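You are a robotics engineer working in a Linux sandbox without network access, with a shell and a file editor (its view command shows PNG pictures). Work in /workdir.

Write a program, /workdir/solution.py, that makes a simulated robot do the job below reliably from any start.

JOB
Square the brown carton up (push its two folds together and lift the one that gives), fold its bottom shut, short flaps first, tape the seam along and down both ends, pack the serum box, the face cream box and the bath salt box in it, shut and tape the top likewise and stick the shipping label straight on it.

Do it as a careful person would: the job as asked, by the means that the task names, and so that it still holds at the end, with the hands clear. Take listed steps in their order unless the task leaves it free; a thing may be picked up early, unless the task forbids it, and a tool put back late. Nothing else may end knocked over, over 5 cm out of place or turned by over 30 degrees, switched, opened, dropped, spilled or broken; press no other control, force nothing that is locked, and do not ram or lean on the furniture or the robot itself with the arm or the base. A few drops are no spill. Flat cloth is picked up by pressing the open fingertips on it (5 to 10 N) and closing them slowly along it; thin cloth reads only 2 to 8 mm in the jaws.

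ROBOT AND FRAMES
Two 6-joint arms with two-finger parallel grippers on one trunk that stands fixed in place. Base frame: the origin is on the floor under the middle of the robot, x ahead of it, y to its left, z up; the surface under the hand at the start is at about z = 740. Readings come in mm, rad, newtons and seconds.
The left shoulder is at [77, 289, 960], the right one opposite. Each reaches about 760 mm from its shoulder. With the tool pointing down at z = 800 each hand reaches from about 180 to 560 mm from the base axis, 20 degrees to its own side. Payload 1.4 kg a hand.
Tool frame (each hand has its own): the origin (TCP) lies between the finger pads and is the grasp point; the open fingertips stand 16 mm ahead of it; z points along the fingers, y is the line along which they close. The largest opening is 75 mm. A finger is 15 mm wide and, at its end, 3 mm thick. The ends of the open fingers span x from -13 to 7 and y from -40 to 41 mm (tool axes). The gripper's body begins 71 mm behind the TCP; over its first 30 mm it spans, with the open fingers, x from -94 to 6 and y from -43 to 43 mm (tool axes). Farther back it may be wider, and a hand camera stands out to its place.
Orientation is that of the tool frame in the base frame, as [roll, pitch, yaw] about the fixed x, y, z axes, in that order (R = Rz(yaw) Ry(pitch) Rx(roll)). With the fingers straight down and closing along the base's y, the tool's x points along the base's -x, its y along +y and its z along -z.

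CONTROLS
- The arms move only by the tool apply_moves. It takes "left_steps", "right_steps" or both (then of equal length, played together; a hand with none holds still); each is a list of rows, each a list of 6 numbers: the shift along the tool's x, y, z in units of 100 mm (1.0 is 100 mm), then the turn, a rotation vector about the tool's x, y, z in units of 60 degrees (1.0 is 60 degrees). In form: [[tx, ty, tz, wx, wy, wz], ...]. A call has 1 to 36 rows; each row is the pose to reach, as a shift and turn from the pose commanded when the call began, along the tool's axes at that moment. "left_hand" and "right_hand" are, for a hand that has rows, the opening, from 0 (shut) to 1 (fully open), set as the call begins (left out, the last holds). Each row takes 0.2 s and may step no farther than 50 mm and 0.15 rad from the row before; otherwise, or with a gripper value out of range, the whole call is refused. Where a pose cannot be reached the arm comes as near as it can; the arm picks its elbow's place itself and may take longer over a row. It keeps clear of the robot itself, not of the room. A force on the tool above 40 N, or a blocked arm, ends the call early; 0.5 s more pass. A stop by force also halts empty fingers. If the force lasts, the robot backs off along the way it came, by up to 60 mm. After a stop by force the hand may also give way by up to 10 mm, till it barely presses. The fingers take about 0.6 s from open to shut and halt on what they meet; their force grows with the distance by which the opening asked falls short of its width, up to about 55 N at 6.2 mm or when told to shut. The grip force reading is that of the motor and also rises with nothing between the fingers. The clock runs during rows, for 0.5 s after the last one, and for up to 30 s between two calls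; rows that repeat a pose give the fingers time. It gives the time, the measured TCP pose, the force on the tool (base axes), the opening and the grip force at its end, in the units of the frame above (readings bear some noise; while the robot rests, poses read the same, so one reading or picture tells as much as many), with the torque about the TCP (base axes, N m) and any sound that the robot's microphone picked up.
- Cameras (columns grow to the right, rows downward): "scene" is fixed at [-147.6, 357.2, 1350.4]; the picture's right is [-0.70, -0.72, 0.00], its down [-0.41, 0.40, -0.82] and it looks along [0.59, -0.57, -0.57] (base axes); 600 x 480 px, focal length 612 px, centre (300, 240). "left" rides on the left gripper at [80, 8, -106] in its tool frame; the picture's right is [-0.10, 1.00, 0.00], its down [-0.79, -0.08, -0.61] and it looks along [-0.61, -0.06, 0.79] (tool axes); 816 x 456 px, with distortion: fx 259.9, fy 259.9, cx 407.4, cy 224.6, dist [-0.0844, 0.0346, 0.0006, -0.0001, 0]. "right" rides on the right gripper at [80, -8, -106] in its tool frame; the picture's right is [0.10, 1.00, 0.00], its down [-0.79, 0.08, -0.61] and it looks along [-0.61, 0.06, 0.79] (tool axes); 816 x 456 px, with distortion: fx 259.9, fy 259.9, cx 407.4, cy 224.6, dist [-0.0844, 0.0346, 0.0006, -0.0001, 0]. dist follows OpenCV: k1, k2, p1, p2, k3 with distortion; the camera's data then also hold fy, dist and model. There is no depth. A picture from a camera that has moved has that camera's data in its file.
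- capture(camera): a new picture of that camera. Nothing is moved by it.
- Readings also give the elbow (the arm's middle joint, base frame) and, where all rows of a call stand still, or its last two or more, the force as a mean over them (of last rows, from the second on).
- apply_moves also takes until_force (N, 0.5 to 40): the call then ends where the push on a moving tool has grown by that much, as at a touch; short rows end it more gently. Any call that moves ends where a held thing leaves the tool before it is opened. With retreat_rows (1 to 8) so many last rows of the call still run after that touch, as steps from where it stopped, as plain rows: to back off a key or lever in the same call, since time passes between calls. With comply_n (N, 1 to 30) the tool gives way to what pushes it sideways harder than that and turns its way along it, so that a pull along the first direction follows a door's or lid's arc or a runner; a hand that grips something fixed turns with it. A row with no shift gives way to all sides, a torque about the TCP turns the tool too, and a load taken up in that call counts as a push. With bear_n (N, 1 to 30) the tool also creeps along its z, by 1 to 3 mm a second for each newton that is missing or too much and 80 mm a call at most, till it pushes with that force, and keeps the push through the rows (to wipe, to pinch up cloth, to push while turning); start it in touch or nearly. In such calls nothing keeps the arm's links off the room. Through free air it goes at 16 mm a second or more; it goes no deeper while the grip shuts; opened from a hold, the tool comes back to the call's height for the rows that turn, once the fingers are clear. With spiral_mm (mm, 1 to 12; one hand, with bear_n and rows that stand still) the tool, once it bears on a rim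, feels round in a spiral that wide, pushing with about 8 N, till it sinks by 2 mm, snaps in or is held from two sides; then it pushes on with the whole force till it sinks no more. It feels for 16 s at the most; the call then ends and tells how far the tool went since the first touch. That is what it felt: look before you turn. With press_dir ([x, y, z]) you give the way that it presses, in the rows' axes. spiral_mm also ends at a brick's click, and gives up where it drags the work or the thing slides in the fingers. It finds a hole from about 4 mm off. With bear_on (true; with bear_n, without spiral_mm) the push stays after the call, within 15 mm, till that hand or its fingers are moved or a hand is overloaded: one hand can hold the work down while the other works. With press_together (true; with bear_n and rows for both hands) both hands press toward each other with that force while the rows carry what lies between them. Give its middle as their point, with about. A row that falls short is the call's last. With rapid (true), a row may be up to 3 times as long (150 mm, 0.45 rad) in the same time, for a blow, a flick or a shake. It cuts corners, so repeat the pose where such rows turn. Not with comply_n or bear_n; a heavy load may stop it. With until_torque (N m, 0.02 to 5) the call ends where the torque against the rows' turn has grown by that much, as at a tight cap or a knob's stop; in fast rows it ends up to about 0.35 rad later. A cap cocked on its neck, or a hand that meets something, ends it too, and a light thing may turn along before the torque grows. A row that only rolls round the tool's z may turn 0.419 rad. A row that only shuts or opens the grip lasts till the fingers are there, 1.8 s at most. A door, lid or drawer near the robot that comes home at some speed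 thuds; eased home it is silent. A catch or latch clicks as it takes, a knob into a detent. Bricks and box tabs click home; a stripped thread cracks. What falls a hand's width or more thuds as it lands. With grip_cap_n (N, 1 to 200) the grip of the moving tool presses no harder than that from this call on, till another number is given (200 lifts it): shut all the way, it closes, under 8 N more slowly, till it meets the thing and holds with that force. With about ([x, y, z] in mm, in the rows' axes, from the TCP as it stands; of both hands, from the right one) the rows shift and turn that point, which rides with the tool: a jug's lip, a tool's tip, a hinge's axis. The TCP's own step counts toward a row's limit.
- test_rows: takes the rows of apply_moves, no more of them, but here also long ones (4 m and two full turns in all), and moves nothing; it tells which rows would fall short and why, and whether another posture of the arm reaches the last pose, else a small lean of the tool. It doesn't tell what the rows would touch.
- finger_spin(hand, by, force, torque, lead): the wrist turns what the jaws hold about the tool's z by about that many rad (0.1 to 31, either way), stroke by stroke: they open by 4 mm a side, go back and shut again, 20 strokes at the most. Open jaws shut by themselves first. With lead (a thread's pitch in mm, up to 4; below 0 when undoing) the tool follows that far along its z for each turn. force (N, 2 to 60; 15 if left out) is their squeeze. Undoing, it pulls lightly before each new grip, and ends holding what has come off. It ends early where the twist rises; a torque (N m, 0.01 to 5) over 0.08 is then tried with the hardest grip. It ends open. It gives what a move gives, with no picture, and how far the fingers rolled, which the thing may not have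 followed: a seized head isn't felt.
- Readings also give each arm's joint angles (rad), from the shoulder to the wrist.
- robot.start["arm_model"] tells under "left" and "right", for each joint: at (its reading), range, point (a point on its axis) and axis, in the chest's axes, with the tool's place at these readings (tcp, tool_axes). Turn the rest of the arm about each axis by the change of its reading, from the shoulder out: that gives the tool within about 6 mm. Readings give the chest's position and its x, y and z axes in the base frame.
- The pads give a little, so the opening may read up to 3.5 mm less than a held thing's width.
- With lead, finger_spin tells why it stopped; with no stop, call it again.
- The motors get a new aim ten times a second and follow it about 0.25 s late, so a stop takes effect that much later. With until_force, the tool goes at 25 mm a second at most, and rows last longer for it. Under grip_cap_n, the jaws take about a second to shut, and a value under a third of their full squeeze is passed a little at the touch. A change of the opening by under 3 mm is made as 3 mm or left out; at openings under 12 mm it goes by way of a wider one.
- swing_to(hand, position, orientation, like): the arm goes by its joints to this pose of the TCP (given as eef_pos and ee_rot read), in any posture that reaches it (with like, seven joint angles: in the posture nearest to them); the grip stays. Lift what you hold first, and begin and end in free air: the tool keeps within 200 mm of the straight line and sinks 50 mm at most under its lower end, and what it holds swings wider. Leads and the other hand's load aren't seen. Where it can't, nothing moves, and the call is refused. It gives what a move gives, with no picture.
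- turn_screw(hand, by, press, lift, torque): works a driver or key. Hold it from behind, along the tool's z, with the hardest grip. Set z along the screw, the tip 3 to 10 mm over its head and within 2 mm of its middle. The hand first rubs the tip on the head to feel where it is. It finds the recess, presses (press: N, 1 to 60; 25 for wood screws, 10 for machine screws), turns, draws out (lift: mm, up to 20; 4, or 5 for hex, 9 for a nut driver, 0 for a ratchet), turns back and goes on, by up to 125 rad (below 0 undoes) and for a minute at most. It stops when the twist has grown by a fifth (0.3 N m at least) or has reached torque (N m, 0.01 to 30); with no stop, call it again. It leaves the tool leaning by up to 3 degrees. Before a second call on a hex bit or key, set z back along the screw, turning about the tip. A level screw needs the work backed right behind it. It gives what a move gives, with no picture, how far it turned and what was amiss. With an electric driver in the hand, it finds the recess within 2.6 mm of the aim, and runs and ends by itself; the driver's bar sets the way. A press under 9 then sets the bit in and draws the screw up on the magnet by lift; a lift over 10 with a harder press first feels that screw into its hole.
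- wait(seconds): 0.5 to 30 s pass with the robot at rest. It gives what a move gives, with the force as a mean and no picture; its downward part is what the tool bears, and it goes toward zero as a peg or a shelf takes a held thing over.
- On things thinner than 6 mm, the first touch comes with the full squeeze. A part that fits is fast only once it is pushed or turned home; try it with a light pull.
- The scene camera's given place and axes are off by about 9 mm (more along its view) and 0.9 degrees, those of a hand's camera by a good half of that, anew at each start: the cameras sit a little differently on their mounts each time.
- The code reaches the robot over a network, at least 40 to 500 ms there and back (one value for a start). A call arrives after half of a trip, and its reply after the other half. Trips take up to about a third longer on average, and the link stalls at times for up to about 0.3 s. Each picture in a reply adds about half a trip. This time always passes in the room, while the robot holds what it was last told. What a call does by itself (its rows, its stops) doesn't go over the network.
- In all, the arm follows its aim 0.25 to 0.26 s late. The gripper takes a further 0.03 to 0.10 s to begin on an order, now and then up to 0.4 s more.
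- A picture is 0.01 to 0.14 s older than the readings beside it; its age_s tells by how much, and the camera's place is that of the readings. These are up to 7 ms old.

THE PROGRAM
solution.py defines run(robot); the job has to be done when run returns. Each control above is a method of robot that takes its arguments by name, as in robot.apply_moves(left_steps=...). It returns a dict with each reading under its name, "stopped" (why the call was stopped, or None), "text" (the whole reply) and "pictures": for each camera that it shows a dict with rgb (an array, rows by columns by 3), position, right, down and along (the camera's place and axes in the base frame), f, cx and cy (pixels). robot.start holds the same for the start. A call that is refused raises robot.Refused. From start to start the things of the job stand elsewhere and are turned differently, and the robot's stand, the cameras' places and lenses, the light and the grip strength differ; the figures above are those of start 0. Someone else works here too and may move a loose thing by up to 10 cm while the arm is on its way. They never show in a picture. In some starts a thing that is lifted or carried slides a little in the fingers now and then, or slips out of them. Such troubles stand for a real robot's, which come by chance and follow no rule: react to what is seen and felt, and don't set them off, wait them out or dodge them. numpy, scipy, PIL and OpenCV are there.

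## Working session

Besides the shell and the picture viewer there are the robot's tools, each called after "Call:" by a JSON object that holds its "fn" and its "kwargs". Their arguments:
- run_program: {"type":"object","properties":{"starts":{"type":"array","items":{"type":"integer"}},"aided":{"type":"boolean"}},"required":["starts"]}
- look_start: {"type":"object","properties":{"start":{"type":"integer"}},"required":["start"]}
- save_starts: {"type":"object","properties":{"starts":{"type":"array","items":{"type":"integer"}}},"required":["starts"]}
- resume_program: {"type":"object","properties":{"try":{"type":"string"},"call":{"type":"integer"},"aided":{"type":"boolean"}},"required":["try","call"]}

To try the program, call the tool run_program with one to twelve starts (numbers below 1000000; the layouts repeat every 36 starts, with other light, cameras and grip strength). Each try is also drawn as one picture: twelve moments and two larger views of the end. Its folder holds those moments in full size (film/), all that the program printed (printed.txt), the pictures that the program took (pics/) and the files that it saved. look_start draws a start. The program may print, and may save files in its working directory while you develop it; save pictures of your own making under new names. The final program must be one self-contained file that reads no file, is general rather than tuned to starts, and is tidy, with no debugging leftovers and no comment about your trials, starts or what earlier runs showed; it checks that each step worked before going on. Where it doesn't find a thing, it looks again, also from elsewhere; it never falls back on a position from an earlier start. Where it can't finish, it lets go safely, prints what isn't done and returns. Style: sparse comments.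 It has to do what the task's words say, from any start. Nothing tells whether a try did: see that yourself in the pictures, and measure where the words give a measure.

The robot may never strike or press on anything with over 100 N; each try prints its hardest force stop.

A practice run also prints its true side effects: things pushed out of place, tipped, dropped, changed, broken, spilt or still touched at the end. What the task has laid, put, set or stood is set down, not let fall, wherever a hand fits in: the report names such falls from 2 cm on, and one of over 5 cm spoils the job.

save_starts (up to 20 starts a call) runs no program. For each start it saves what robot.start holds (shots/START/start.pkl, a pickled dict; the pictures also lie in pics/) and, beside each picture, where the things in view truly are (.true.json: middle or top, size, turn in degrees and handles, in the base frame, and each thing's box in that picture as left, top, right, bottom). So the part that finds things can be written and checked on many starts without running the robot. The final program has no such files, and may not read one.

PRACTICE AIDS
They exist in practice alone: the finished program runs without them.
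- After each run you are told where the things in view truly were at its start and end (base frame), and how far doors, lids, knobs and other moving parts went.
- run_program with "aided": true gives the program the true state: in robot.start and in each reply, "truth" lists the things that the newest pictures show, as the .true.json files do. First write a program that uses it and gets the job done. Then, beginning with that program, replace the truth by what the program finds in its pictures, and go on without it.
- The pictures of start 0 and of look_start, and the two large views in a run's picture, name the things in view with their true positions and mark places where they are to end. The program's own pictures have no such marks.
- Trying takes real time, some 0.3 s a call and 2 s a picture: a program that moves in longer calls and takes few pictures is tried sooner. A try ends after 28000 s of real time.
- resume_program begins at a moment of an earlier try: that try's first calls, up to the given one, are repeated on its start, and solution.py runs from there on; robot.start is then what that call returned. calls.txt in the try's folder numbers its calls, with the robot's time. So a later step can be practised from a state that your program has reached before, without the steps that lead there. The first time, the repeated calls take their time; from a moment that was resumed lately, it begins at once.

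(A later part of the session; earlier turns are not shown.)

View /workdir/runs/100_start112/film.png

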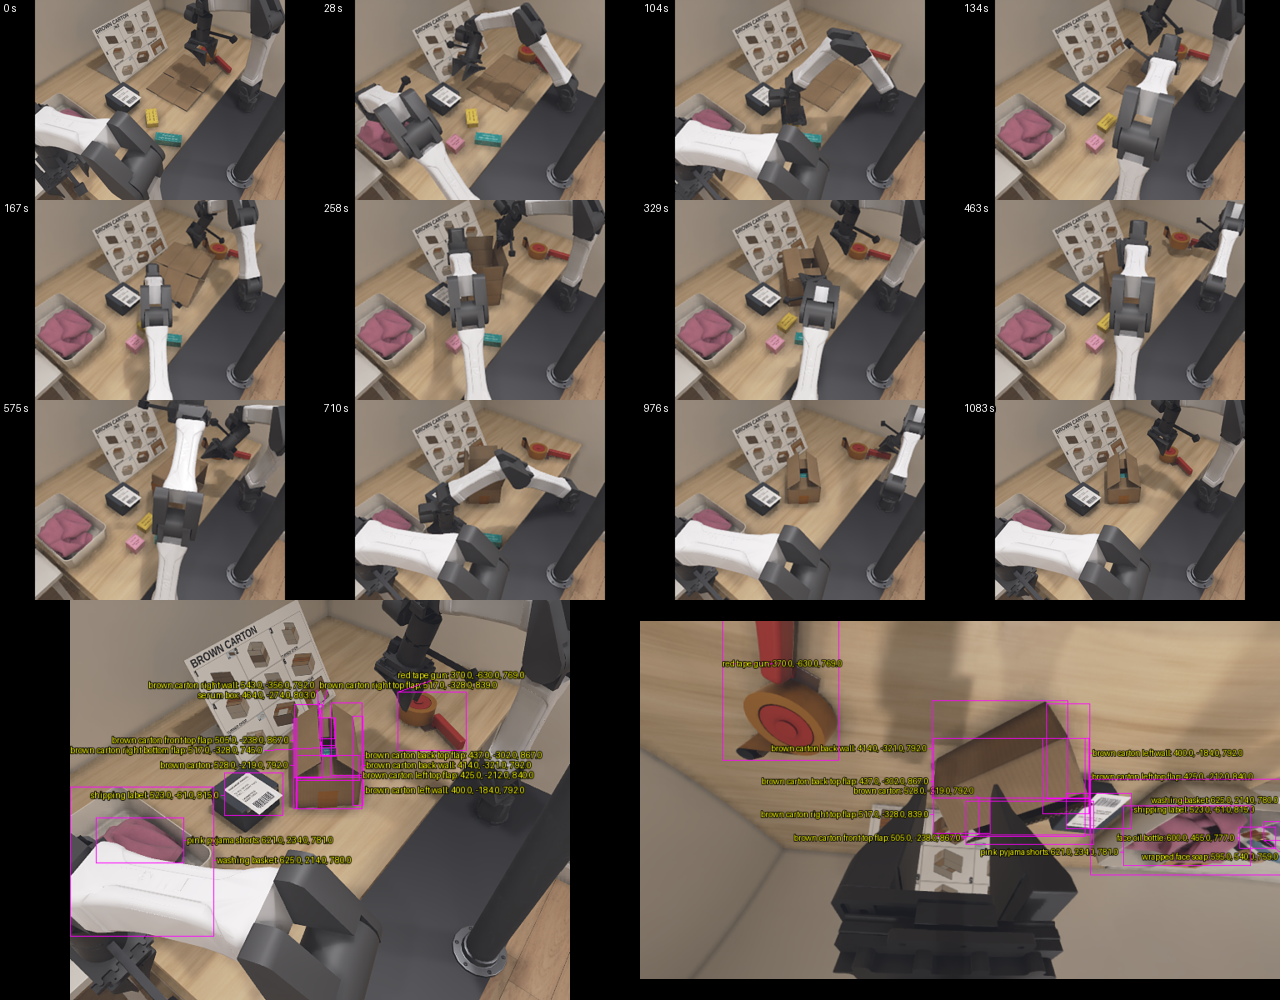

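```bash
cd /workdir; cat lib/b_motion.py
```

```text
from a_geom import *
def trace(*a):  #D
    f = lambda w, i=0: w.arm.hand[0] + ':' + ','.join(f'{k[:4]}{m[i]:.1f}' for k, m in w.margins.items())  #D
    print('   ', *[f(x) if isinstance(x, Ways) else f(*x) if isinstance(x, tuple) and isinstance(x[0], Ways) else np.round(x, 1).tolist() if isinstance(x, (np.ndarray, float, np.floating)) else x for x in a], flush=True)  #D


# ---------------------------------------------------------------- moving

STIFFNESS = np.array([80.0, 80, 80, 10, 10, 10])
STICTION = np.array([.005, .012, .011, .010, .008, .007])
NO_FORCE = np.zeros(3)


class Failed(Exception):
    pass


class Stopped(Failed):
    pass


class Moved(Failed):
    pass


class Arm:
    """One arm: its calibration, what it was told, and what it holds."""

    def __init__(self, hand):
        self.hand = hand
        self.base, self.offset, self.mount = np.eye(4), np.zeros(6), nominal_mount(hand)
        self.q = self.read = self.command = self.aim = None
        self.opening = self.width = 75.0
        self.push, self.play, self.gripping = NO_FORCE, np.zeros(6), False
        self.wood = np.zeros(3, np.float32)
        self.release()

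    def hold(self, balls, weight=0.0, centre=NO_FORCE, lever=NO_FORCE):
        self.held, self.weight, self.centre, self.lever = balls, weight, centre, lever

    def release(self):
        self.hold(np.zeros((0, 4)))

    def tool(self, q):
        return self.base @ fk(self.hand, q + self.offset)

    @property
    def at(self):
        return self.tool(self.q)

    @property
    def goal(self):
        return self.tool(self.aim)

    def solve(self, T):
        """Joint readings for a true tool pose, and their least distance to a limit."""
        q, spare = ik(self.hand, inv(self.base) @ T)
        q = q - self.offset
        return q, np.minimum(np.minimum(q - Q_LO, Q_HI - q).min(-1), 1.5 * spare)

    def balls(self, q, opening=None):
        return arm_balls(self.hand, q + self.offset, np.r_[hand_balls(self.width if opening is None else opening), self.held], self.base)

    def reckoned(self, q, opening):
        """The spheres without the calibration; by these the robot judges whether the arm would meet itself."""
        return arm_balls(self.hand, q, np.r_[hand_balls(opening), self.held])

    def lag(self, q, force):
        """How far the soft joints give under a force of the tool and the weight that it carries."""
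        points, axes, T = links(self.hand, q)
        levers = lambda p: np.cross(axes, ((T[..., :3, 3] + spun(T, p))[..., None, :] - points) / 1000)
        return (dot(levers(self.lever), force[..., None, :]) + self.weight * levers(self.centre)[..., 2]) / STIFFNESS

    def bearable(self, T, force):
        """The force, lessened so that the wrist does not give far enough to count as blocked."""
        q = self.solve(T)[0]
        turn = apart(fk(self.hand, q), fk(self.hand, q + self.lag(q, force)))[1]
        return force * (0.27 / np.maximum(turn, 0.27))[..., None]

    def told(self, T, force):
        """The reckoned spheres round the bare arm when it is commanded to press."""
        q = self.solve(T)[0]
        return arm_balls(self.hand, np.clip(q + self.lag(q, force), Q_LO, Q_HI), hand_balls(26.0))

    def order(self, q, force):
        self.play = np.clip(self.play + 1.5 * (q - self.aim), -STICTION, STICTION)
        self.aim, self.push = q, force
        return fk(self.hand, np.clip(q + self.play + self.lag(q, force), Q_LO + .01, Q_HI - .01))

    def exerted(self):
        """The force of the tool, by how far the joints trail their command."""
        idle = self.lag(self.q, NO_FORCE)
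        J = np.array([self.lag(self.q, e) - idle for e in np.eye(3)]).T
        return np.linalg.lstsq(J, ik(self.hand, self.command)[0] - self.q - self.play - idle, rcond=None)[0]


class Ways:
    """Candidate tool paths (candidates x keys) of one arm, scored by their worst margin; 1 is ample."""

    def __init__(self, arm, T, opening=0.0, count=600):
        q, room = arm.solve(T)
        keep = np.argsort(-room.min(1))[:max(int((room.min(1) > 0.08).sum()), 10)]
        self.arm, self.T, self.index, self.count, self.opening = arm, T[keep], keep, count, opening
        self.balls = arm.balls(q[keep], opening)
        self.margins = {"reach": room[keep].min(1) / 0.25, "trunk": trunk_gap(arm.reckoned(q[keep], opening)).min(1) / 12}
        self.bonus = -0.12 * np.abs(q[keep, 0] - arm.aim).max(-1)

    def clear(self, name, boxes, mm, keys=slice(None), first=0):
        self.margins[name] = clearance(self.balls[:, keys, first:], boxes).min(1) / mm
        return self.prune()

    def slope(self, touched, keys, give=0.0):
        """The fingers have to stand off what their tips touch."""
        far = np.minimum(np.linalg.norm(hand_balls(0)[4:, :3] - TIP, axis=1), 70)
        gaps = [box_gap(self.balls[:, k, 4:4 + len(far)], *b) / far for k, b in zip(keys, touched)]
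        self.margins["slope"] = (np.min(gaps, (0, 2)) + give) / 0.25
        return self.prune()

    def pressing(self, force, keys=slice(None)):
        """The arm has to be able to press with this force."""
        force = self.arm.bearable(self.T[:, keys], force)
        self.margins["trunk"] = np.minimum(self.margins["trunk"], trunk_gap(self.arm.told(self.T[:, keys], force)).min(1) / 10)
        strength = np.linalg.norm(force, axis=-1).min(1)
        self.bonus += 0.25 * (strength - strength.max())
        return self.prune()

    def score(self):
        M = np.array(list(self.margins.values()))
        return np.minimum(M.min(0), 1.3) + 0.2 * np.minimum(M, 2).mean(0) + self.bonus

    def prune(self, count=None):
        keep = np.argsort(-self.score())[:count or self.count]
        self.T, self.balls, self.index, self.bonus = self.T[keep], self.balls[keep], self.index[keep], self.bonus[keep]
        self.margins = {k: m[keep] for k, m in self.margins.items()}
        return self

    def margin(self, i=0):
        return np.min([m[i] for m in self.margins.values()], 0)

    def by_group(self, groups, size):
        """The best margin in each group of size candidates."""
        best = np.full(groups, -9.0)
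        np.maximum.at(best, self.index // size, self.margin(slice(None)))
        return best

    def best(self):
        trace('way', self.arm.hand, self)  #D
        if self.margin() < 0:
            raise Failed("the hand cannot get there")
        return list(self.T[0])


def best_pair(a, b, keys=(-1,)):
    """The best two ways of the two arms that keep apart."""
    ia, ib = (np.unique(np.geomspace(1, len(w.T), 36).astype(int) - 1) for w in (a, b))
    joints = lambda w, i: w.arm.solve(w.T[i][:, [min(k, w.T.shape[1] - 1) for k in keys]])[0]
    A, B = (w.arm.reckoned(joints(w, i), w.opening)[:, :, ::2] for w, i in ((a, ia), (b, ib)))
    gap = np.array([ball_gap(one, B).min(1) for one in A])
    sa, sb = a.score()[ia][:, None], b.score()[ib][None]
    i, j = np.unravel_index(np.argmax(np.minimum(np.minimum(sa, sb), (gap - 28) / 22) + 0.3 * (sa + sb)), gap.shape)
    trace('pair', round(float(gap[i, j])), (a, ia[i]), (b, ib[j]))  #D
    if min(a.margin(ia[i]), b.margin(ib[j]), gap[i, j] - 15) < 0:
        raise Failed("the hands cannot get there")
    return a.T[ia[i]], b.T[ib[j]]


POINTING = orientations(-Z, 96)


def fingertip_paths(points, normals, turns=None, facing=0.15):
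    """Poses of shut fingers whose tips touch a surface at the points, in all orientations that face it."""
    R = POINTING[:, None] if turns is None else (turns[:, None] @ POINTING[None, :, None]).reshape(-1, len(points), 3, 3)
    R = np.broadcast_to(R, (len(R), len(points), 3, 3))
    R = R[(dot(R[..., 2], normals) < -facing).all(1)]
    return touching(points, normals, R)


def touching(points, normals, R):
    tips = TIP_CORNERS @ np.swapaxes(R, -1, -2)
    middle = tips.mean(-2)
    sunk = dot(tips, normals[..., None, :]).min(-1) - dot(middle, normals)
    return pose(points - middle - sunk[..., None] * normals, R)


def touch_ways(arm, paths, touched, boxes, facing=0.6):
    """Ways of the shut fingertips along any of the paths, on the level tops of the touched boxes."""
    w = Ways(arm, np.concatenate([fingertip_paths(p, np.tile(Z, (len(p), 1)), facing=facing) for p in paths]))
    w.bonus -= 0.8 * w.T[:, 0, 2, 2]
    return w.clear("room", boxes, 20).slope(touched, range(len(touched)), 0.1)


def resting_pose(hand):
    return pose([300, 380 * SIDE[hand], 980], frame([0.2, 0, -1], -X))


class Mover:
    def __init__(self, robot):
        self.robot, self.heard, self.berth = robot, "", 35.0
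        self.arms = {h: Arm(h) for h in HANDS}
        self.left, self.right = self.arms["left"], self.arms["right"]
        self.rng = np.random.default_rng(0)
        self.note(robot.start)
        for arm in self.arms.values():
            arm.command, arm.aim = arm.read, arm.q

    def note(self, reply):
        for h, arm in self.arms.items():
            if h + "_eef_pos" in reply:
                arm.read = pose(reply[h + "_eef_pos"], Rotation.from_euler("xyz", reply[h + "_ee_rot"]).as_matrix())
                arm.q, arm.opening = np.delete(reply[h + "_joint angles"], 2), reply[h + "_opening"]
        return reply

    def call(self, name, **args):
        return self.note(getattr(self.robot, name)(**args))

    def play(self, paths, grips=None, hold=0, **options):
        """Runs lists of (joint readings, force) as rows."""
        grips = grips or {}
        paths = {h: paths.get(h) or [(self.arms[h].aim, self.arms[h].push)] for h in {*paths, *grips}}
        if not paths:
            return
        count = max(map(len, paths.values())) + hold
        keys = {h: [self.arms[h].order(*p[min(i, len(p) - 1)]) for i in range(count)] for h, p in paths.items()}
        for h, width in grips.items():
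            self.arms[h].width, self.arms[h].gripping = width, False
            options[h + "_hand"] = width / 75.0
        rows, resumes = self.rows(keys), 4
        while rows:
            steps = {}
            for h, p in rows.items():
                D = inv(self.arms[h].command) @ np.array(p[:36])
                steps[h + "_steps"] = np.c_[D[:, :3, 3] / 100, rotvec(D[:, :3, :3]) / (np.pi / 3)].tolist()
                self.arms[h].command = p[:36][-1]
            reply = self.call("apply_moves", **steps, **options)
            self.heard += "".join(line for line in reply["text"].splitlines() if line.startswith("heard"))
            if not reply["stopped"] and "out of reach" not in reply["text"]:
                rows = {h: p[36:] for h, p in rows.items() if p[36:]}
                continue
            # A stop resets the commands of both arms. A hand that only touched a thing may also be said to have lost it.
            lost = re.search(r"row (\d+) \((\w+) hand\): the held thing", reply["stopped"] or "")
            if not (lost and resumes) or self.arms[lost[2]].gripping:
                self.berth += 12 * ("other arm" in reply["text"])
                self.settle()
                raise Stopped(reply["stopped"] or "a pose is out of reach")
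            left = {h: p[min(int(lost[1]), len(p)) - 1:] for h, p in rows.items()}
            keys = {h: left.get(h) or [arm.command] * len(next(iter(left.values()))) for h, arm in self.arms.items()}
            self.resync()
            rows, resumes = self.rows({h: [blend(self.arms[h].command, p[0], 0.5)] + p for h, p in keys.items()}), resumes - 1

    def rows(self, keys):
        """The commands that lead through the keys in steps that are allowed."""
        limit = np.array([49.0, 0.148])
        legs = {h: list(zip([self.arms[h].command] + p, p)) for h, p in keys.items()}
        parts = np.max([[np.max(apart(*leg) / limit) for leg in p] for p in legs.values()], 0).astype(int) + 1
        return {h: [blend(*leg, (j + 1) / n) for leg, n in zip(p, parts) for j in range(n)] for h, p in legs.items()}

    def resync(self):
        """Sets the arms' commands to where they stand."""
        for arm in self.arms.values():
            arm.command = arm.read
            with contextlib.suppress(self.robot.Refused):
                self.call("swing_to", hand=arm.hand, position=arm.read[:3, 3].tolist(), like=np.insert(arm.q, 2, 0.0).tolist(),
                          orientation=Rotation.from_matrix(arm.read[:3, :3]).as_euler("xyz").tolist())

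    def settle(self):
        self.resync()
        for arm in self.arms.values():
            arm.aim, arm.push, arm.play = arm.q, NO_FORCE, np.zeros(6)

    def grip(self, hand, force, hold, **goal):
        self.go(grips={hand: 0}, hold=hold, options=dict(grip_cap_n=force), **goal)
        self.arms[hand].gripping = True
        return self.arms[hand].opening

    def ungrip(self, hand, opening, hold, **goal):
        self.go(grips={hand: opening}, hold=hold, options=dict(grip_cap_n=200), **goal)

    def go(self, mm=35.0, rad=0.12, rows=1, grips=None, hold=0, options=None, **goals):
        """Straight moves, in step for both hands, through lists of poses or of (pose, force)."""
        legs = {}
        for h, G in goals.items():
            G = [g if isinstance(g, tuple) else (g, NO_FORCE) for g in (G if isinstance(G, list) else [G])]
            legs[h] = [(self.arms[h].goal, self.arms[h].push)] + G
        paths = {h: [] for h in legs}
        for i in range(max(map(len, legs.values()), default=1) - 1):
            moving = {h: L[i:i + 2] for h, L in legs.items() if i + 1 < len(L)}
            n = max([rows] + [int(np.ceil(np.max(apart(a[0], b[0]) / np.array([mm, rad])))) for a, b in moving.values()])
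            for h, ((A, f), (B, g)) in moving.items():
                for s in np.arange(1, n + 1) / n:
                    paths[h].append((self.arms[h].solve(blend(A, B, s))[0], f + (g - f) * s))
        self.play(paths, grips, hold, **(options or {}))

    def curve(self, arm, goal, boxes, other, opening, margin=25.0):
        """A joint-space curve to goal that keeps off the boxes and the other arm, and how badly it fails to."""
        s = np.linspace(0, 1, 25)[:, None]
        line, bows = arm.aim + s * (goal - arm.aim), np.c_[3 * s * (1 - s) ** 2, 3 * s * s * (1 - s)]

        def gaps(Q):
            B, own = arm.balls(Q, opening), arm.reckoned(Q, opening)
            gap = np.minimum(clearance(B, boxes), trunk_gap(own) + 10)
            return B, gap if other is None else np.minimum(gap, ball_gap(own, other) - self.berth)

        ends, end_gaps = gaps(line[[0, -1]])

        def cost(bend):
            Q = np.clip(line + bows @ bend, np.minimum(Q_LO + .05, line), np.maximum(Q_HI - .05, line))
            Q[..., 2] = np.maximum(Q[..., 2], np.minimum(0.55, line[:, 2]))
            B, gap = gaps(Q)
            away = [np.linalg.norm(B[..., ::6, :3] - e[::6, :3], axis=-1).min(-1) for e in ends]
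            need = np.minimum(margin, np.minimum(end_gaps[0] + 0.15 * away[0], end_gaps[1] + 0.15 * away[1]) - 2)
            T = fk(arm.hand, Q)
            mm, rad = apart(T[..., 1:, :, :], T[..., :-1, :, :])
            short = np.maximum(need - gap, 0)
            return np.maximum(mm / 45, rad / 0.14).sum(-1) + short.sum(-1) + 2 * short.max(-1), short.max(-1), Q

        best = [c[0] for c in cost(np.zeros((1, 2, 6)))]
        for attempt in range(4):
            if best[1] < 4 + 2 * attempt:
                break
            mean, spread = np.zeros((2, 6)), np.full((2, 6), 0.3 + 0.15 * attempt)
            for _ in range(7):
                bend = mean + spread * self.rng.standard_normal((40, 2, 6))
                bend[0] = mean
                total, short, Q = cost(bend)
                elite = np.argsort(total)[:6]
                mean, spread = bend[elite].mean(0), 0.5 * spread + 0.4 * bend[elite].std(0)
                if total[elite[0]] < best[0]:
                    best = [total[elite[0]], short[elite[0]], Q[elite[0]]]
        return best[2], best[1]

    def travel(self, boxes, grips=None, **goals):
        """Free moves round the obstacles, of both hands at once where they can pass each other."""
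        grips = grips or {}
        wide = {h: max(arm.width, grips.get(h, 0)) for h, arm in self.arms.items()}
        goal = {h: self.arms[h].solve(T)[0] for h, T in goals.items()}
        shape = lambda h, q: self.arms[h].reckoned(q, wide[h])
        if len(goal) == 2:
            plan = {h: self.curve(self.arms[h], goal[h], boxes, None, wide[h]) for h in HANDS}
            gap = ball_gap(*(shape(h, plan[h][0]) for h in HANDS))
            if gap.min() < min(self.berth + 23, gap[0] - 2, gap[-1] - 2):
                first = max(HANDS, key=lambda h: ball_gap(shape(h, plan[h][0]), shape(OTHER[h], self.arms[OTHER[h]].aim)).min())
                for h in (first, OTHER[first]):
                    self.travel(boxes, {k: v for k, v in grips.items() if k == h}, **{h: goals[h]})
                return
        else:
            plan = {h: self.curve(self.arms[h], goal[h], boxes, shape(OTHER[h], self.arms[OTHER[h]].aim), wide[h]) for h in goal}
        if max(short for _, short in plan.values()) > 18:
            raise Failed("no free way for the arm")
        steps = [apart(T[1:], T[:-1]) for T in (fk(h, Q) for h, (Q, _) in plan.items())]
        time = np.r_[0, np.cumsum(np.max([np.maximum(mm / 45, rad / 0.135) for mm, rad in steps], 0) + 1e-6)]
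        when = np.linspace(0, time[-1], int(time[-1]) + 2)[1:]
        paths = {h: [(q, NO_FORCE) for q in np.array([np.interp(when, time, c) for c in Q.T]).T] for h, (Q, _) in plan.items()}
        # Fingers that may still be round something shut only when they are away.
        late = {h: g for h, g in grips.items() if g < self.arms[h].width and clearance(self.arms[h].balls(self.arms[h].q)[:4], boxes) < 8}
        self.play(paths, {h: g for h, g in grips.items() if h not in late})
        self.play({}, late, 2)
```

```bash
cd /workdir; cat lib/dev.py; cat lib/b4_carton.py
```

```text
"""Development-only helpers: logging, truth comparison, dry runs."""
import sys, pickle, time, os, zlib
sys.path.insert(0,'/workdir/w')
from j_job import *
np.set_printoptions(precision=1,suppress=True,linewidth=200)
TRUE={"flat carton":("brown carton",0),"gun":("red tape gun",0),"label":("shipping label",90),**{n:(n,0) for n in SIZES}}
R1=lambda x: np.round(np.asarray(x,float),1).tolist()
R0=lambda x: np.round(np.asarray(x,float)).astype(int).tolist()
class Dev(Job):
    fallback=False; n=0; t=0; G=np.eye(4); truth={}; nview=0
    def __init__(s,robot):
        super().__init__(robot); s.all_truth={t['name']:t for t in robot.start.get('truth',[])}; s.t0=time.time()
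    def logged(s,step=None):
        out,sys.stdout=sys.stdout,open('log.txt','w',buffering=1)
        try: (step or s.run)()
        except BaseException:
            import traceback; print(traceback.format_exc())
        finally: sys.stdout=out
        L=[l for l in open('log.txt').read().split('\n') if any(k in l for k in ('failed','RETRY','MOVED','AGAIN','done','Error'))]
        print(f'calls {s.n} t {s.t} truth used',open('log.txt').read().count('TRUTH USED'),*[l.strip()[:70] for l in L[-5:]],sep=' | ')
    def resume(s,state):
        s.__dict__.update(pickle.load(open('/workdir/runs/'+state+'.pkl','rb'))); s.n=int(state.split('state')[1])
        s.robot.start['pictures']=pickle.load(open('/workdir/shots/%d/start.pkl'%(int(re.search(r'start(\d+)',state)[1])%36),'rb'))['pictures']
        for a in s.arms.values(): a.__dict__.setdefault('gripping',False)
        return s
    def call(s,name,**args):
        r=super().call(name,**args); s.n+=1; s.t=r.get('t',s.t)
        if r.get('truth'): s.truth={**s.truth,**{t['name']:t for t in r['truth']}}; s.all_truth.update(s.truth)
        extra=[l for l in r['text'].split('\n') if l and not l.startswith(('left_','right_','chest','t:','stops so far','stopped')) and 'allow a turn' not in l and name!='capture']
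        extra=[e for e in extra if not e.startswith('heard: rip')]
        if r['stopped'] or extra: print('   #',s.n,r['stopped'] or '',*[e[:160] for e in extra],flush=True)
        return r
    def works(s,name,step):
        print(f'[{s.n}] t={s.t} real={time.time()-s.t0:.0f} cpu={time.process_time():.0f}',end=''); s.save(); return super().works(name,step)
    def save(s):
        if not isinstance(s,Dry): pickle.dump({k:v for k,v in s.__dict__.items() if k not in('robot',)},open(f'state{s.n}.pkl','wb'))
    def look(s,*hands):
        s.truth={}; return super().look(*hands)
    def log(s,kind,views,**more):
        V=[]
        for v in views:
            d=copy.copy(v.__dict__); d['png']=cv2.imencode('.png',d.pop('rgb'))[1]; d.pop('log'); d.pop('free'); V.append(d)
        pickle.dump(dict(kind=kind,views=V,truth=s.truth,G=s.G,things=s.things(),places=s.places,carton=s.carton,**more),open(f'log{s.n}_{kind}.pkl','wb')); s.save()
    def true_place(s,name,truth=None):
        n,d=TRUE[name]; t=(truth or s.truth).get(n)
        if t: return np.r_[put(s.G,t['centre'])[:2],t['yaw']+d+bearing(s.G[:,0])]
    def surveyed(s,found,views):
        N=[n for n in found if s.true_place(n,s.all_truth) is not None and n!='gun' and is_sure(n,*found[n][1:])]
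        if len(N)>1:
            A=np.array([s.true_place(n,s.all_truth)[:2] for n in N]); B=np.array([found[n][0][:2] for n in N]); a,b=A-A.mean(0),B-B.mean(0)
            th=np.degrees(np.arctan2((a[:,0]*b[:,1]-a[:,1]*b[:,0]).sum(),(a*b).sum()))
            s.G=pose(np.r_[B.mean(0),0],rot(Z,th))@pose(np.r_[-A.mean(0),0]); print('    gauge',R0(B.mean(0)-A.mean(0)),R1(th),'edge',s.edge)
        for n,f in found.items():
            t=s.true_place(n,s.all_truth); print('   ',n,R0(f[0]),None if t is None else R1(np.r_[(f[0]-t)[:2],wrap(f[0][2]-t[2],SHAPES[n].period)]),np.round(f[1:],2).tolist())
        s.truth=s.all_truth; s.log('survey',views,edge=s.edge,clutter=s.clutter)
    def spotted(s,name,views,span,turn,p,marks,close=False):
        t=s.true_place(name); s.log('spot',views,name=name,span=span,turn=turn,p=p,marks=marks,true=t); e=None
        if t is not None: e=np.r_[(p-t)[:2],wrap(p[2]-t[2],SHAPES[name].period)]
        print(f'[{s.n}] spot',name,span,R0(p),'err',None if e is None else R0(e),np.round(marks,2).tolist(),flush=True)
        if s.fallback and not close and e is not None and (np.abs(e*[1,1,2]).max()>14 or not is_sure(name,*marks)) and np.abs(t-s.places[name])[:2].max()<span:
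            print('    TRUTH USED'); return p-e,(1,99,1)
        return p,marks
    def true_carton(s,c=None):
        c=c or s.carton; T=s.truth; end='bottom' if c.rim>900 else 'top'
        fl={k:T.get(f'brown carton {k} {end} flap') for k in('left','right','front','back')}; fl={k:t for k,t in fl.items() if t}
        lg=[k for k in('front','back') if k in fl]; sh=[k for k in('left','right') if k in fl]
        if not lg or not sh or len(lg)+len(sh)<3: return None
        piv={k:put(s.G,t['pivot']) for k,t in fl.items()}; ax={k:spun(s.G,t['axis']) for k,t in fl.items()}
        mid=np.mean([piv[k] for k in (lg if len(lg)==2 else sh)],0)
        u=unit(piv['left']-piv['right']) if len(sh)==2 else unit(ax[lg[0]]); u=u*np.sign(u@c.u); yaw=bearing(u); v=heading(yaw+90)
        lying=abs(ax[sh[0]][2])>.3; up=Z if lying else v
        w=unit(piv['front']-piv['back']) if len(lg)==2 else unit(ax[sh[0]]); w=w*np.sign(w@up); shear=np.degrees(np.arcsin(w@u))
        ang=dict(c.angle)
        for k in sh: ang['R' if (piv[k]-mid)@u>0 else 'L']=fl[k]['now']
        for k in lg: ang['B' if (piv[k]-mid)@up>0 else 'F']=fl[k]['now']
        if lying!=isinstance(c,Lying): print('    TRUE lying',lying); return None
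        if lying: mid=mid+(50.5 if len(lg)==2 else 46.5)*v-76.7*w
        elif abs(mid[2]-c.rim)>12: print('    TRUE rim',mid[2]); return None
        return np.r_[mid[:2],yaw,shear,[ang[k] for k in 'LRFB']]
    def tracked(s,views,span,turn,fits):
        c,share,count=max(fits,key=lambda f:f[1]); p=c.state; t=s.true_carton(c); k=c
        for k in [f[0] for f in fits if t is None and type(f[0])!=type(c)][:1]: t=s.true_carton(k)
        s.log('track',views,span=span,turn=turn,p=p,marks=(share,count),true=t,found=c,kind_true=k)
        print(f'[{s.n}] t={s.t} track',type(c).__name__,R0(p),'err',None if t is None else R0(p-t),round(share,2),count,len(fits),flush=True)
        if s.fallback and t is not None and (np.abs((p-t)*[1,1,2,2,.6,.6,.7,.7]).max()>14 or k is not c):
            print('    TRUTH USED'); return k.at(t),1,99
        return c,share,count
    def tape_seen(s,views,seam,ends):
        print(f'[{s.n}] TAPE',np.round([seam,*ends],2).tolist(),flush=True); s.log('tape',views,p=s.carton.state,true=None)
    def confirmed(s,views,p,share,count):
        t=s.true_carton(); s.log('confirm',views,p=p,marks=(share,count),true=t)
        print(f'[{s.n}] confirm',R0((p-s.carton.state)[:3]),round(share,2),count,'true',None if t is None else R0((t-s.carton.state)[:3]),flush=True)
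    def show(s,tag=''):
        o=f'[{s.n}] t={s.t} {tag}'
        for h,a in s.arms.items():
            o+=f' | {h[0]} p={R0(a.at[:3,3])} e={R0(a.at[:3,3]-a.goal[:3,3])}/{np.degrees(apart(a.at,a.goal)[1]):.0f} W={R0(a.exerted())} o={a.opening}'
        print(o.replace(', ',','),flush=True)
    def roller(s,tag):
        c=s.carton; d=put(s.right.at,s.right.lever)-c.point(0,0); G=s.right.at@inv(s.grasp)
        print(f'[{s.n}] {tag} roller',round(d@c.u),round(d@c.v),round(d[2]),'beta',round(np.degrees(np.arctan2(-G[2,0],G[:3,0]@c.u))),'skew',round(np.degrees(np.arcsin(G[:3,2]@c.u))),round(np.degrees(np.arcsin(G[2,2]))),'F',R0(s.right.exerted()@np.c_[c.u,c.v,Z]),flush=True)
class Stub:
    class Refused(Exception): pass
    def __init__(s): s.start=pickle.load(open('/workdir/shots/19/start.pkl','rb'))
class Dry(Dev):
    """no robot: the arms arrive where they're told and the things stay as believed"""
    quiet=True
    def call(s,name,**args):
        s.n+=1
        if name=='apply_moves':
            k=max(len(v) for kk,v in args.items() if kk.endswith('_steps')); s.t=round(s.t+k*.2+.9,1)
            for a in s.arms.values():
                a.q=a.aim; a.opening=a.width
            if s.right.width==0 and s.fake: s.right.opening=s.fake
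            if s.left.width==0 and s.fake: s.left.opening=s.fake
        return {'stopped':None,'text':'heard: rip, snap','pictures':{}}
    fake=0
    def pick(s,hand,name,grasp): s.fake=SIZES[name][1]; super().pick(hand,name,grasp); s.fake=0
    def pinch(s,p): s.fake=3; super().pinch(p); s.fake=0
    def take_gun(s,*g): s.fake=22; super().take_gun(*g); s.fake=0
    def look(s,*hands): s.t+=.5*len(hands); s.nview+=len(hands); return []
    def spot(s,*a,**k): return True
    def glimpse(s,n,*h): s.look(*h); return True
    def track(s,*o,**k): s.sight(corners(*s.carton.bulk()[0],22),**k)
    def check_tape(s): s.track(rise=50,swings=(0,100)); s.taped=True; d=(s.right.goal@s.right.mount)[:3,3]-s.carton.point(0,0); print('    eye',R0([d@s.carton.u,d@s.carton.v,d[2]]))
    def track_squared(s): s.track()
    def approach_carton(s,go,hands): go(); s.look(*hands)
    def find_label(s): s.sight(corners(*s.carton.bulk()[0],0),rise=70); s.label_place=np.r_[s.carton.point(0,37)[:2],s.carton.yaw]
    def show(s,tag=''): pass
    def roller(s,tag): pass
    def survey(s):
        D=pickle.load(open(f'/workdir/w/layout{s.layout}.pkl','rb')); s.places=dict(D['T']); s.edge=D['edge']; s.clutter=D['cl']+[box([500,{0:-944,1:-854,9:-794,17:-896,30:-797,32:-860}.get(int(s.layout),-980)-100,900],np.eye(3),[800,100,700])]
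        s.places['label'][2]=wrap(s.places['label'][2],180)
        s.travel(UNSEEN,**{h:fk(h,SURVEY[-1]) for h in HANDS})
    def curve(s,*a,**k):
        Q,short=super().curve(*a,**k)
        if short>8: print('    CURVE short',round(float(short)),sys._getframe(2).f_code.co_name,sys._getframe(3).f_code.co_name,sys._getframe(4).f_code.co_name)
        return Q,short
if __name__=='__main__':
    for k in sys.argv[1:]:
        print('######## layout',k); j=Dry(Stub()); j.layout=k; j.run(); print('views',j.nview,'calls',j.n,'t',j.t)
from b3_find import *


# ---------------------------------------------------------------- the carton

ON_FLAPS, ON_BOTTOM = TABLE + 177, TABLE + 103


class Carton:
    """The carton standing on the table. Its upper flaps are L, R (short) and F, B (long); 0 is upright, 90 shut."""

    period, patches, faint = 180, (), 0.42
    spread = np.array([20.0, 20, 10, 3, 8, 8, 8, 8])

    def __init__(self, place, rim, **angles):
        self.rim, self.state = rim, np.r_[place[:3], 0.0, [angles.get(k, 0.0) for k in "LRFB"]]

    @property
    def state(self):
        return np.r_[self.centre, self.yaw, self.shear, [self.angle[k] for k in "LRFB"]]

    @state.setter
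    def state(self, p):
        self.centre, self.yaw, self.shear, self.angle = np.array(p[:2], float), p[2], p[3], dict(zip("LRFB", p[4:]))
        self.u, self.v, self.across = heading(self.yaw), heading(self.yaw + 90), heading(self.yaw + 90 - self.shear)

    def at(self, state):
        other = copy.copy(self)
        other.state = state
        return other

    def variants(self):
        """The carton as it may be if the last step has gone otherwise."""
        usual = np.array([(0, 0, -6, -6), (90, 90, -10, -10), (90, 90, -10, 42), (90, 90, 42, 42)])
        leaning = [self.at(np.r_[self.state[:3], shear, self.state[4:]]) for shear in (0, 13) if self.rim == ON_FLAPS and abs(shear - self.shear) > 6]
        return leaning + [self.at(np.r_[self.state[:3], 0, angles]) for angles in usual if np.abs(angles - self.state[4:]).sum() > 40]

    def merit(self, views):
        """What speaks for this state, apart from its edges."""
        return 0.0

    def point(self, u, v, up=0.0):
        return np.r_[self.centre, self.rim + up] + u * self.u + v * self.v

    def hinge(self, name):
        """Middle of the hinge, the way out, and half the hinge's length."""
        sign = 1 if name in "RB" else -1
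        if name in "LR":
            return self.point(111.7 * sign, 0, -4), sign * heading(self.yaw - self.shear), 73
        return self.point(0, 0) + 76.7 * sign * self.across, sign * self.v, 110

    def flap_axes(self, name, angle):
        """Direction from the hinge to the free edge, and the outer normal."""
        out, a = self.hinge(name)[1], np.radians(np.asarray(angle, float))[..., None]
        return np.cos(a) * Z - np.sin(a) * out, np.cos(a) * out + np.sin(a) * Z

    def flap(self, name, angle=None):
        at, _, half = self.hinge(name)
        d, n = self.flap_axes(name, self.angle[name] if angle is None else angle)
        return box(at + 37.5 * d, frame(n, d), [37.5, half, 2])

    def flap_grasp(self, name, angle, along, radius, skew, flip):
        """Tool poses that pinch a flap; at a skew of 0 they come over its edge, at -90 from its end at L or F."""
        (d, n), s, side = self.flap_axes(name, angle), np.radians(skew)[:, None], self.u if name in "FB" else self.across
        z = -np.cos(s) * d - np.sin(s) * side
        at = self.hinge(name)[0] + np.multiply.outer(along, side) + np.multiply.outer(radius, d)
        return pose(at, frame(z, flip[:, None] * np.cross(n, z)))

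    def wall(self, name):
        at, out, half = self.hinge(name)
        height = (at[2] - TABLE) / 2
        return box(at - height * Z, frame(out, Z), [height, half + 2, 2])

    def parts(self, but=""):
        return [self.wall(k) for k in "LRFB"] + [self.flap(k) for k in "LRFB" if k not in but]

    def bulk(self):
        top = self.rim + 75 * max(np.cos(np.radians(min(self.angle[k], 90))) for k in "LRFB")
        return [box(np.r_[self.centre, (top + TABLE) / 2], rot(Z, self.yaw), [113.5, 78.5, (top - TABLE) / 2])] + \
            [self.flap(k) for k in "LRFB" if self.angle[k] < -4]

    def flap_edges(self, name, angle):
        at, out, half = self.hinge(name)
        d, n = self.flap_axes(name, angle)
        a, b = (at + 0.5 * n + s * (half - 2) * np.cross(Z, out) for s in (-1, 1))
        return [[a + 76 * d, b + 76 * d], [a + 6 * d, a + 76 * d], [b + 6 * d, b + 76 * d], [a + out, b + out]]

    def model(self, p):
        c = self.at(p)
        edges = [edge for k in "LRFB" for edge in c.flap_edges(k, c.angle[k])[:3 + (self.angle[k] > 25)]]
        feet = np.array([c.point(0, 0, TABLE + 1 - c.rim) + 113 * a * c.u + 78 * b * c.across for a, b in ((1, 1), (1, -1), (-1, -1), (-1, 1))])
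        return np.r_[edges, loop(feet), np.stack([feet, feet + (c.rim - TABLE - 4) * Z], 1)], c.parts()


class Sealed(Carton):
    """The standing carton with its upper flaps taped shut."""

    faint = 0.2

    def __init__(self, place, rim):
        super().__init__(place, rim, **dict.fromkeys("LRFB", 90.0))

    def variants(self):
        return []

    def model(self, p):
        edges, solid = block(-113, 113, -78, 78, 1, self.rim - TABLE + 1)
        return carried(placed(p), edges, [solid])

    def merit(self, views):
        return 0.25 * np.nan_to_num(self.tape_shares(views)[0])

    def tape_shares(self, views):
        """How much of the seam, and of the end walls below it, shows the tape's colour; nan where they are not seen."""
        lines = [[self.point(u, 0, 1) for u in range(-100, 101, 10)]]
        lines += [[self.point(114 * s, 0, -down) for down in range(10, 41, 6)] for s in (-1, 1)]
        shares = []
        for line in lines:
            P, marks = np.array(line)[:, None] + np.array([-62, -50, -6, 0, 6, 50, 62])[:, None] * self.v, []
            for v in views:
                seen, blue = v.shows(P, self.model(self.state)[1]).all(1), v.colours(v.project(P)) @ [-1, 0, 1]
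                if np.linalg.norm(v.project(P[0, 3]) - v.project(P[-1, 3])) > 7:
                    marks += list(np.sort(blue[seen][:, [0, 1, 5, 6]])[:, 1] - blue[seen, 2:5].mean(1) > 0.07)
            shares.append(np.mean(marks) if len(marks) > 3 else np.nan)
        return np.array(shares)


class Lying(Carton):
    """The carton on its wall F, with its upper flaps toward the robot. Its centre is that of this wall."""

    def variants(self):
        return [self.at(np.r_[self.state[:3], shear, 0, 0, 0, 0]) for shear in (0, 18, 36, 54) if self.rim == ON_FLAPS and abs(shear - self.shear) > 8]

    def bulk(self):
        depth = self.rim - TABLE - 50.5
        lean = 78 * np.sin(np.radians(self.shear))
        return [box(np.r_[self.centre, TABLE + 79] + (depth - 126) / 2 * self.v + lean * self.u, rot(Z, self.yaw),
                    [113.5 + abs(lean), (depth + 126) / 2, 79])]

    def model(self, p):
        laid = pose(78.5 * heading(90 - p[3])[[0, 2, 1]], rot(X, 90)) @ pose([0, 0, 50.5 - self.rim])
        return carried(placed(p) @ laid, *super().model(np.r_[0, 0, 0, p[3:]]))


def support(views, edges, solids, others):
    """How much the pictures speak for each of several sets of edges, which are cut up alike."""
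    counts = pieces(edges[0])[2]
    P, D = (np.concatenate(part) for part in zip(*(pieces(e, counts)[:2] for e in edges)))
    total = np.zeros(len(P))
    for v in views:
        seen = v.shows(P, others, solids)
        if seen.any():
            at, normal, worth = v.edges_near(P[seen], D[seen], 5)
            miss = dot(v.project(P[seen]) - at, normal) * np.linalg.norm(P[seen] - v.eye, axis=1) / v.K[0, 0]
            total[seen] += np.clip((worth - Carton.faint) / 0.45, 0, 1) * np.exp(-0.5 * (miss / 3) ** 2) - 0.27
    return total.reshape(len(edges), -1).sum(1)


def follow(views, carton, span, turn, others=()):
    """The carton as the pictures show it near its last state, the share of its edges that was found, and their number."""
    refit = lambda c, p, *reaches: fit(views, c.model, p, c.spread, others, reaches, c.faint)
    last, angles = carton.state, np.arange(-34.0, 112, 2)
    starts = [last] + [p for p, _ in search(views, carton, last, span, turn)]
    carton = carton.at(max((refit(carton, p, 12, 8, 5) for p in starts), key=lambda f: f[1] + carton.at(f[0]).merit(views))[0])
    for k in "FBLR" if type(carton) is Carton else "":
        worth = support(views, np.array([carton.flap_edges(k, a)[:3] for a in angles]), carton.parts(k), others)
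        carton.angle[k] = angles[np.argmax(worth - np.minimum(0.1 * np.abs(angles - last[4 + "LRFB".index(k)]), 3))]
    p, share, count = refit(carton, carton.state, 8, 6, 5, 3.5)
    return carton.at(p), share + 0.5 * carton.at(p).merit(views), count
```

```bash
cd /workdir; ls runs/099_start76 | head -5; grep -hE "halfway|held \|" runs/099_*/log.txt | grep -v "flap held" | sed 's/| r.*//' | head -60; cat w/t_st.py; cat lib/h_square.py | grep -n "stands" ; grep -n "stands\|def choose\|def plan" lib/*.py
```

```text
calls.txt
film.png
log.txt
log103_track.pkl
log107_confirm.pkl
[161] t=324.2 halfway | l p=[402,-182,947] e=[0,-2,-2]/1 W=[-1,1,-6] o=75.0 
[162] t=325.4 held | l p=[403,-179,931] e=[2,2,-2]/1 W=[1,-2,-12] o=35.4 
[328] t=691.9 halfway | l p=[403,-168,872] e=[-2,1,-4]/0 W=[-1,1,-6] o=74.7 
[329] t=693.1 held | l p=[403,-166,857] e=[-2,2,-4]/1 W=[1,-2,-12] o=35.4 
[142] t=338.8 halfway | l p=[402,-160,947] e=[-1,-3,-3]/0 W=[0,0,-6] o=74.5 
[143] t=340.0 held | l p=[402,-158,932] e=[-1,-1,-2]/0 W=[1,-1,-12] o=35.3 
[326] t=748.7 halfway | l p=[422,-175,874] e=[-4,-2,-2]/0 W=[0,0,-7] o=74.9 
[327] t=750.0 held | l p=[423,-172,857] e=[-3,0,-3]/0 W=[1,-2,-12] o=35.7 
[176] t=397.0 halfway | l p=[398,-203,951] e=[1,0,1]/1 W=[0,0,-7] o=75.0 
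[177] t=398.2 held | l p=[401,-199,934] e=[5,4,1]/2 W=[1,-3,-13] o=35.6 
[237] t=532.4 halfway | l p=[219,-15,936] e=[-8,15,-15]/5 W=[0,-1,-3] o=74.8 
[238] t=533.6 held | l p=[218,-22,933] e=[-9,7,-3]/3 W=[4,-2,-14] o=35.9 
[288] t=630.4 halfway | l p=[228,-6,935] e=[-8,13,-16]/5 W=[0,-1,-4] o=74.8 
[289] t=631.6 held | l p=[226,-15,932] e=[-10,5,-2]/3 W=[4,-3,-15] o=36.3 
[153] t=356.4 halfway | l p=[400,-156,948] e=[-2,-1,-2]/0 W=[0,0,-7] o=74.9 
[154] t=357.7 held | l p=[399,-156,932] e=[-2,-1,-1]/0 W=[2,-2,-12] o=35.7 
[339] t=776.5 halfway | l p=[438,-150,877] e=[-4,0,1]/1 W=[1,-1,-8] o=74.9 
[340] t=777.8 held | l p=[437,-150,859] e=[-5,1,-2]/1 W=[2,-2,-13] o=35.3 
[154] t=343.2 halfway | l p=[409,-159,949] e=[0,-3,-1]/0 W=[-1,1,-6] o=74.5 
[155] t=344.5 held | l p=[409,-160,933] e=[0,-4,-1]/1 W=[1,-1,-12] o=35.3 
[333] t=742.0 halfway | l p=[419,-175,876] e=[-3,0,0]/0 W=[0,-1,-8] o=75.1 
[334] t=743.2 held | l p=[418,-176,857] e=[-4,-1,-2]/0 W=[2,-1,-12] o=35.6 
[165] t=404.2 halfway | l p=[388,-160,946] e=[1,-2,-3]/1 W=[-1,2,-6] o=74.9 
[166] t=405.6 held | l p=[387,-159,932] e=[0,0,-2]/0 W=[1,-1,-12] o=35.5 
[346] t=821.0 halfway | l p=[424,-183,876] e=[-3,-1,0]/1 W=[0,-1,-7] o=74.9 
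[347] t=822.3 held | l p=[423,-183,857] e=[-3,-1,-2]/1 W=[2,-2,-12] o=35.9 
[141] t=307.9 halfway | l p=[396,-180,949] e=[-1,0,0]/0 W=[0,0,-7] o=74.8 
[142] t=309.1 held | l p=[395,-179,934] e=[-3,0,0]/0 W=[2,-2,-12] o=35.1 
[324] t=690.4 halfway | l p=[433,-179,874] e=[-2,0,-2]/1 W=[0,0,-7] o=74.8 
[325] t=691.9 held | l p=[431,-179,858] e=[-4,0,-2]/1 W=[2,-2,-12] o=35.4 
[149] t=334.0 halfway | l p=[401,-181,949] e=[-1,-1,0]/0 W=[0,0,-7] o=75.0 
[150] t=335.3 held | l p=[403,-177,933] e=[2,3,-1]/1 W=[1,-3,-13] o=35.6 
[322] t=737.3 halfway | l p=[409,-198,872] e=[-3,-1,-3]/0 W=[-1,1,-6] o=74.8 
[323] t=738.6 held | l p=[407,-198,858] e=[-5,-1,-2]/1 W=[2,-2,-13] o=35.2 
[141] t=365.7 halfway | l p=[400,-149,948] e=[0,0,-1]/1 W=[-1,0,-7] o=75.0 
[142] t=367.2 held | l p=[399,-149,932] e=[-1,1,-1]/0 W=[1,-2,-12] o=35.6 
[314] t=778.1 halfway | l p=[415,-176,874] e=[-4,-1,-1]/0 W=[0,0,-7] o=75.0 
[315] t=779.5 held | l p=[415,-175,857] e=[-4,1,-2]/1 W=[2,-2,-13] o=35.6 
[159] t=375.6 halfway | l p=[401,-155,947] e=[-1,-3,-2]/1 W=[-1,1,-6] o=75.1 
[160] t=377.0 held | l p=[402,-154,932] e=[0,-2,-2]/1 W=[1,-1,-12] o=35.7 
[331] t=782.8 halfway | l p=[423,-177,873] e=[-3,-1,-3]/0 W=[-1,0,-6] o=75.1 
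[332] t=784.3 held | l p=[422,-176,857] e=[-4,0,-3]/1 W=[1,-2,-12] o=35.7 
import sys; sys.path.insert(0,'/workdir/lib')
from dev import *
import b_motion
j=Dev(Stub()).resume(sys.argv[1]); rim=float(sys.argv[2])
print({k:R0(v) for k,v in j.places.items()}, j.edge)
j.places={n:p for n,p in j.places.items() if n not in MOVABLE}
for p in grid_of((410,430,452,476),(-210,-232,-254),(-38,-45,-52,-60)):
    c=Carton(p,rim,F=-10,B=-10); run=j.tape_run(c)
    gap=clearance(moved_balls(placed(p[None]),ground_balls(-114,114,-79,79)),j.things())[0]
    if gap<5: continue
    T,F=(np.array(x) for x in zip(*[k for leg in run.values() for k in leg]))
    reach=j.right.solve(T)[1].min(); tg=trunk_gap(j.right.told(T,F)).min()
    W=[*j.short_ways(c),j.long_ways(c,'B'),j.long_ways(c,'F'),j.hold_ways(c,run),j.beside_ways(c,run)]
    print(R0(p),'gap %d'%gap,'run %.2f trunk %d'%(reach/0.4,tg),*['%s %.1f%s'%(n,w.margin(),min(w.margins,key=lambda k:w.margins[k][0])[:2]) for n,w in zip(('sL','sR','lB','lF','hold','bes'),W)])
119:        self.stands = {rim: self.best_stand(rim) for rim in (ON_FLAPS, ON_BOTTOM)}
123:        zones += [zone(p, (0, 0), (150, 115)) for p in self.stands.values()]
lib/b3_find.py:237:    """Boxes round whatever else stands on the table."""
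lib/b5_look.py:152:        """Goes to the carton and makes sure that it still stands there."""
lib/c_flaps.py:16:        return self.stands[self.carton.rim]
lib/f_turn.py:12:    """The carton's axes; at a roll of 90 it stands bottom up, at 180 it lies open to the robot."""
lib/f_turn.py:57:        start, end = (np.r_[(p[:2] + (rolled(p[2], roll) @ foot)[:2]), p[2]] for p, roll in ((place, 180), (self.stands[rim], 270)))
lib/f_turn.py:71:        """Takes the lying carton by its upper flap and stands it up, that flap on top."""
lib/f_turn.py:84:        self.show('stands')  #D
lib/f_turn.py:93:        cost = np.linalg.norm(P - self.stands[ON_BOTTOM], axis=1) / 500
lib/g_pack.py:69:        upright = self.carton or Carton(self.stands[ON_BOTTOM], ON_BOTTOM, **dict.fromkeys("LRFB", -12))
lib/h_square.py:119:        self.stands = {rim: self.best_stand(rim) for rim in (ON_FLAPS, ON_BOTTOM)}
lib/h_square.py:123:        zones += [zone(p, (0, 0), (150, 115)) for p in self.stands.values()]
```

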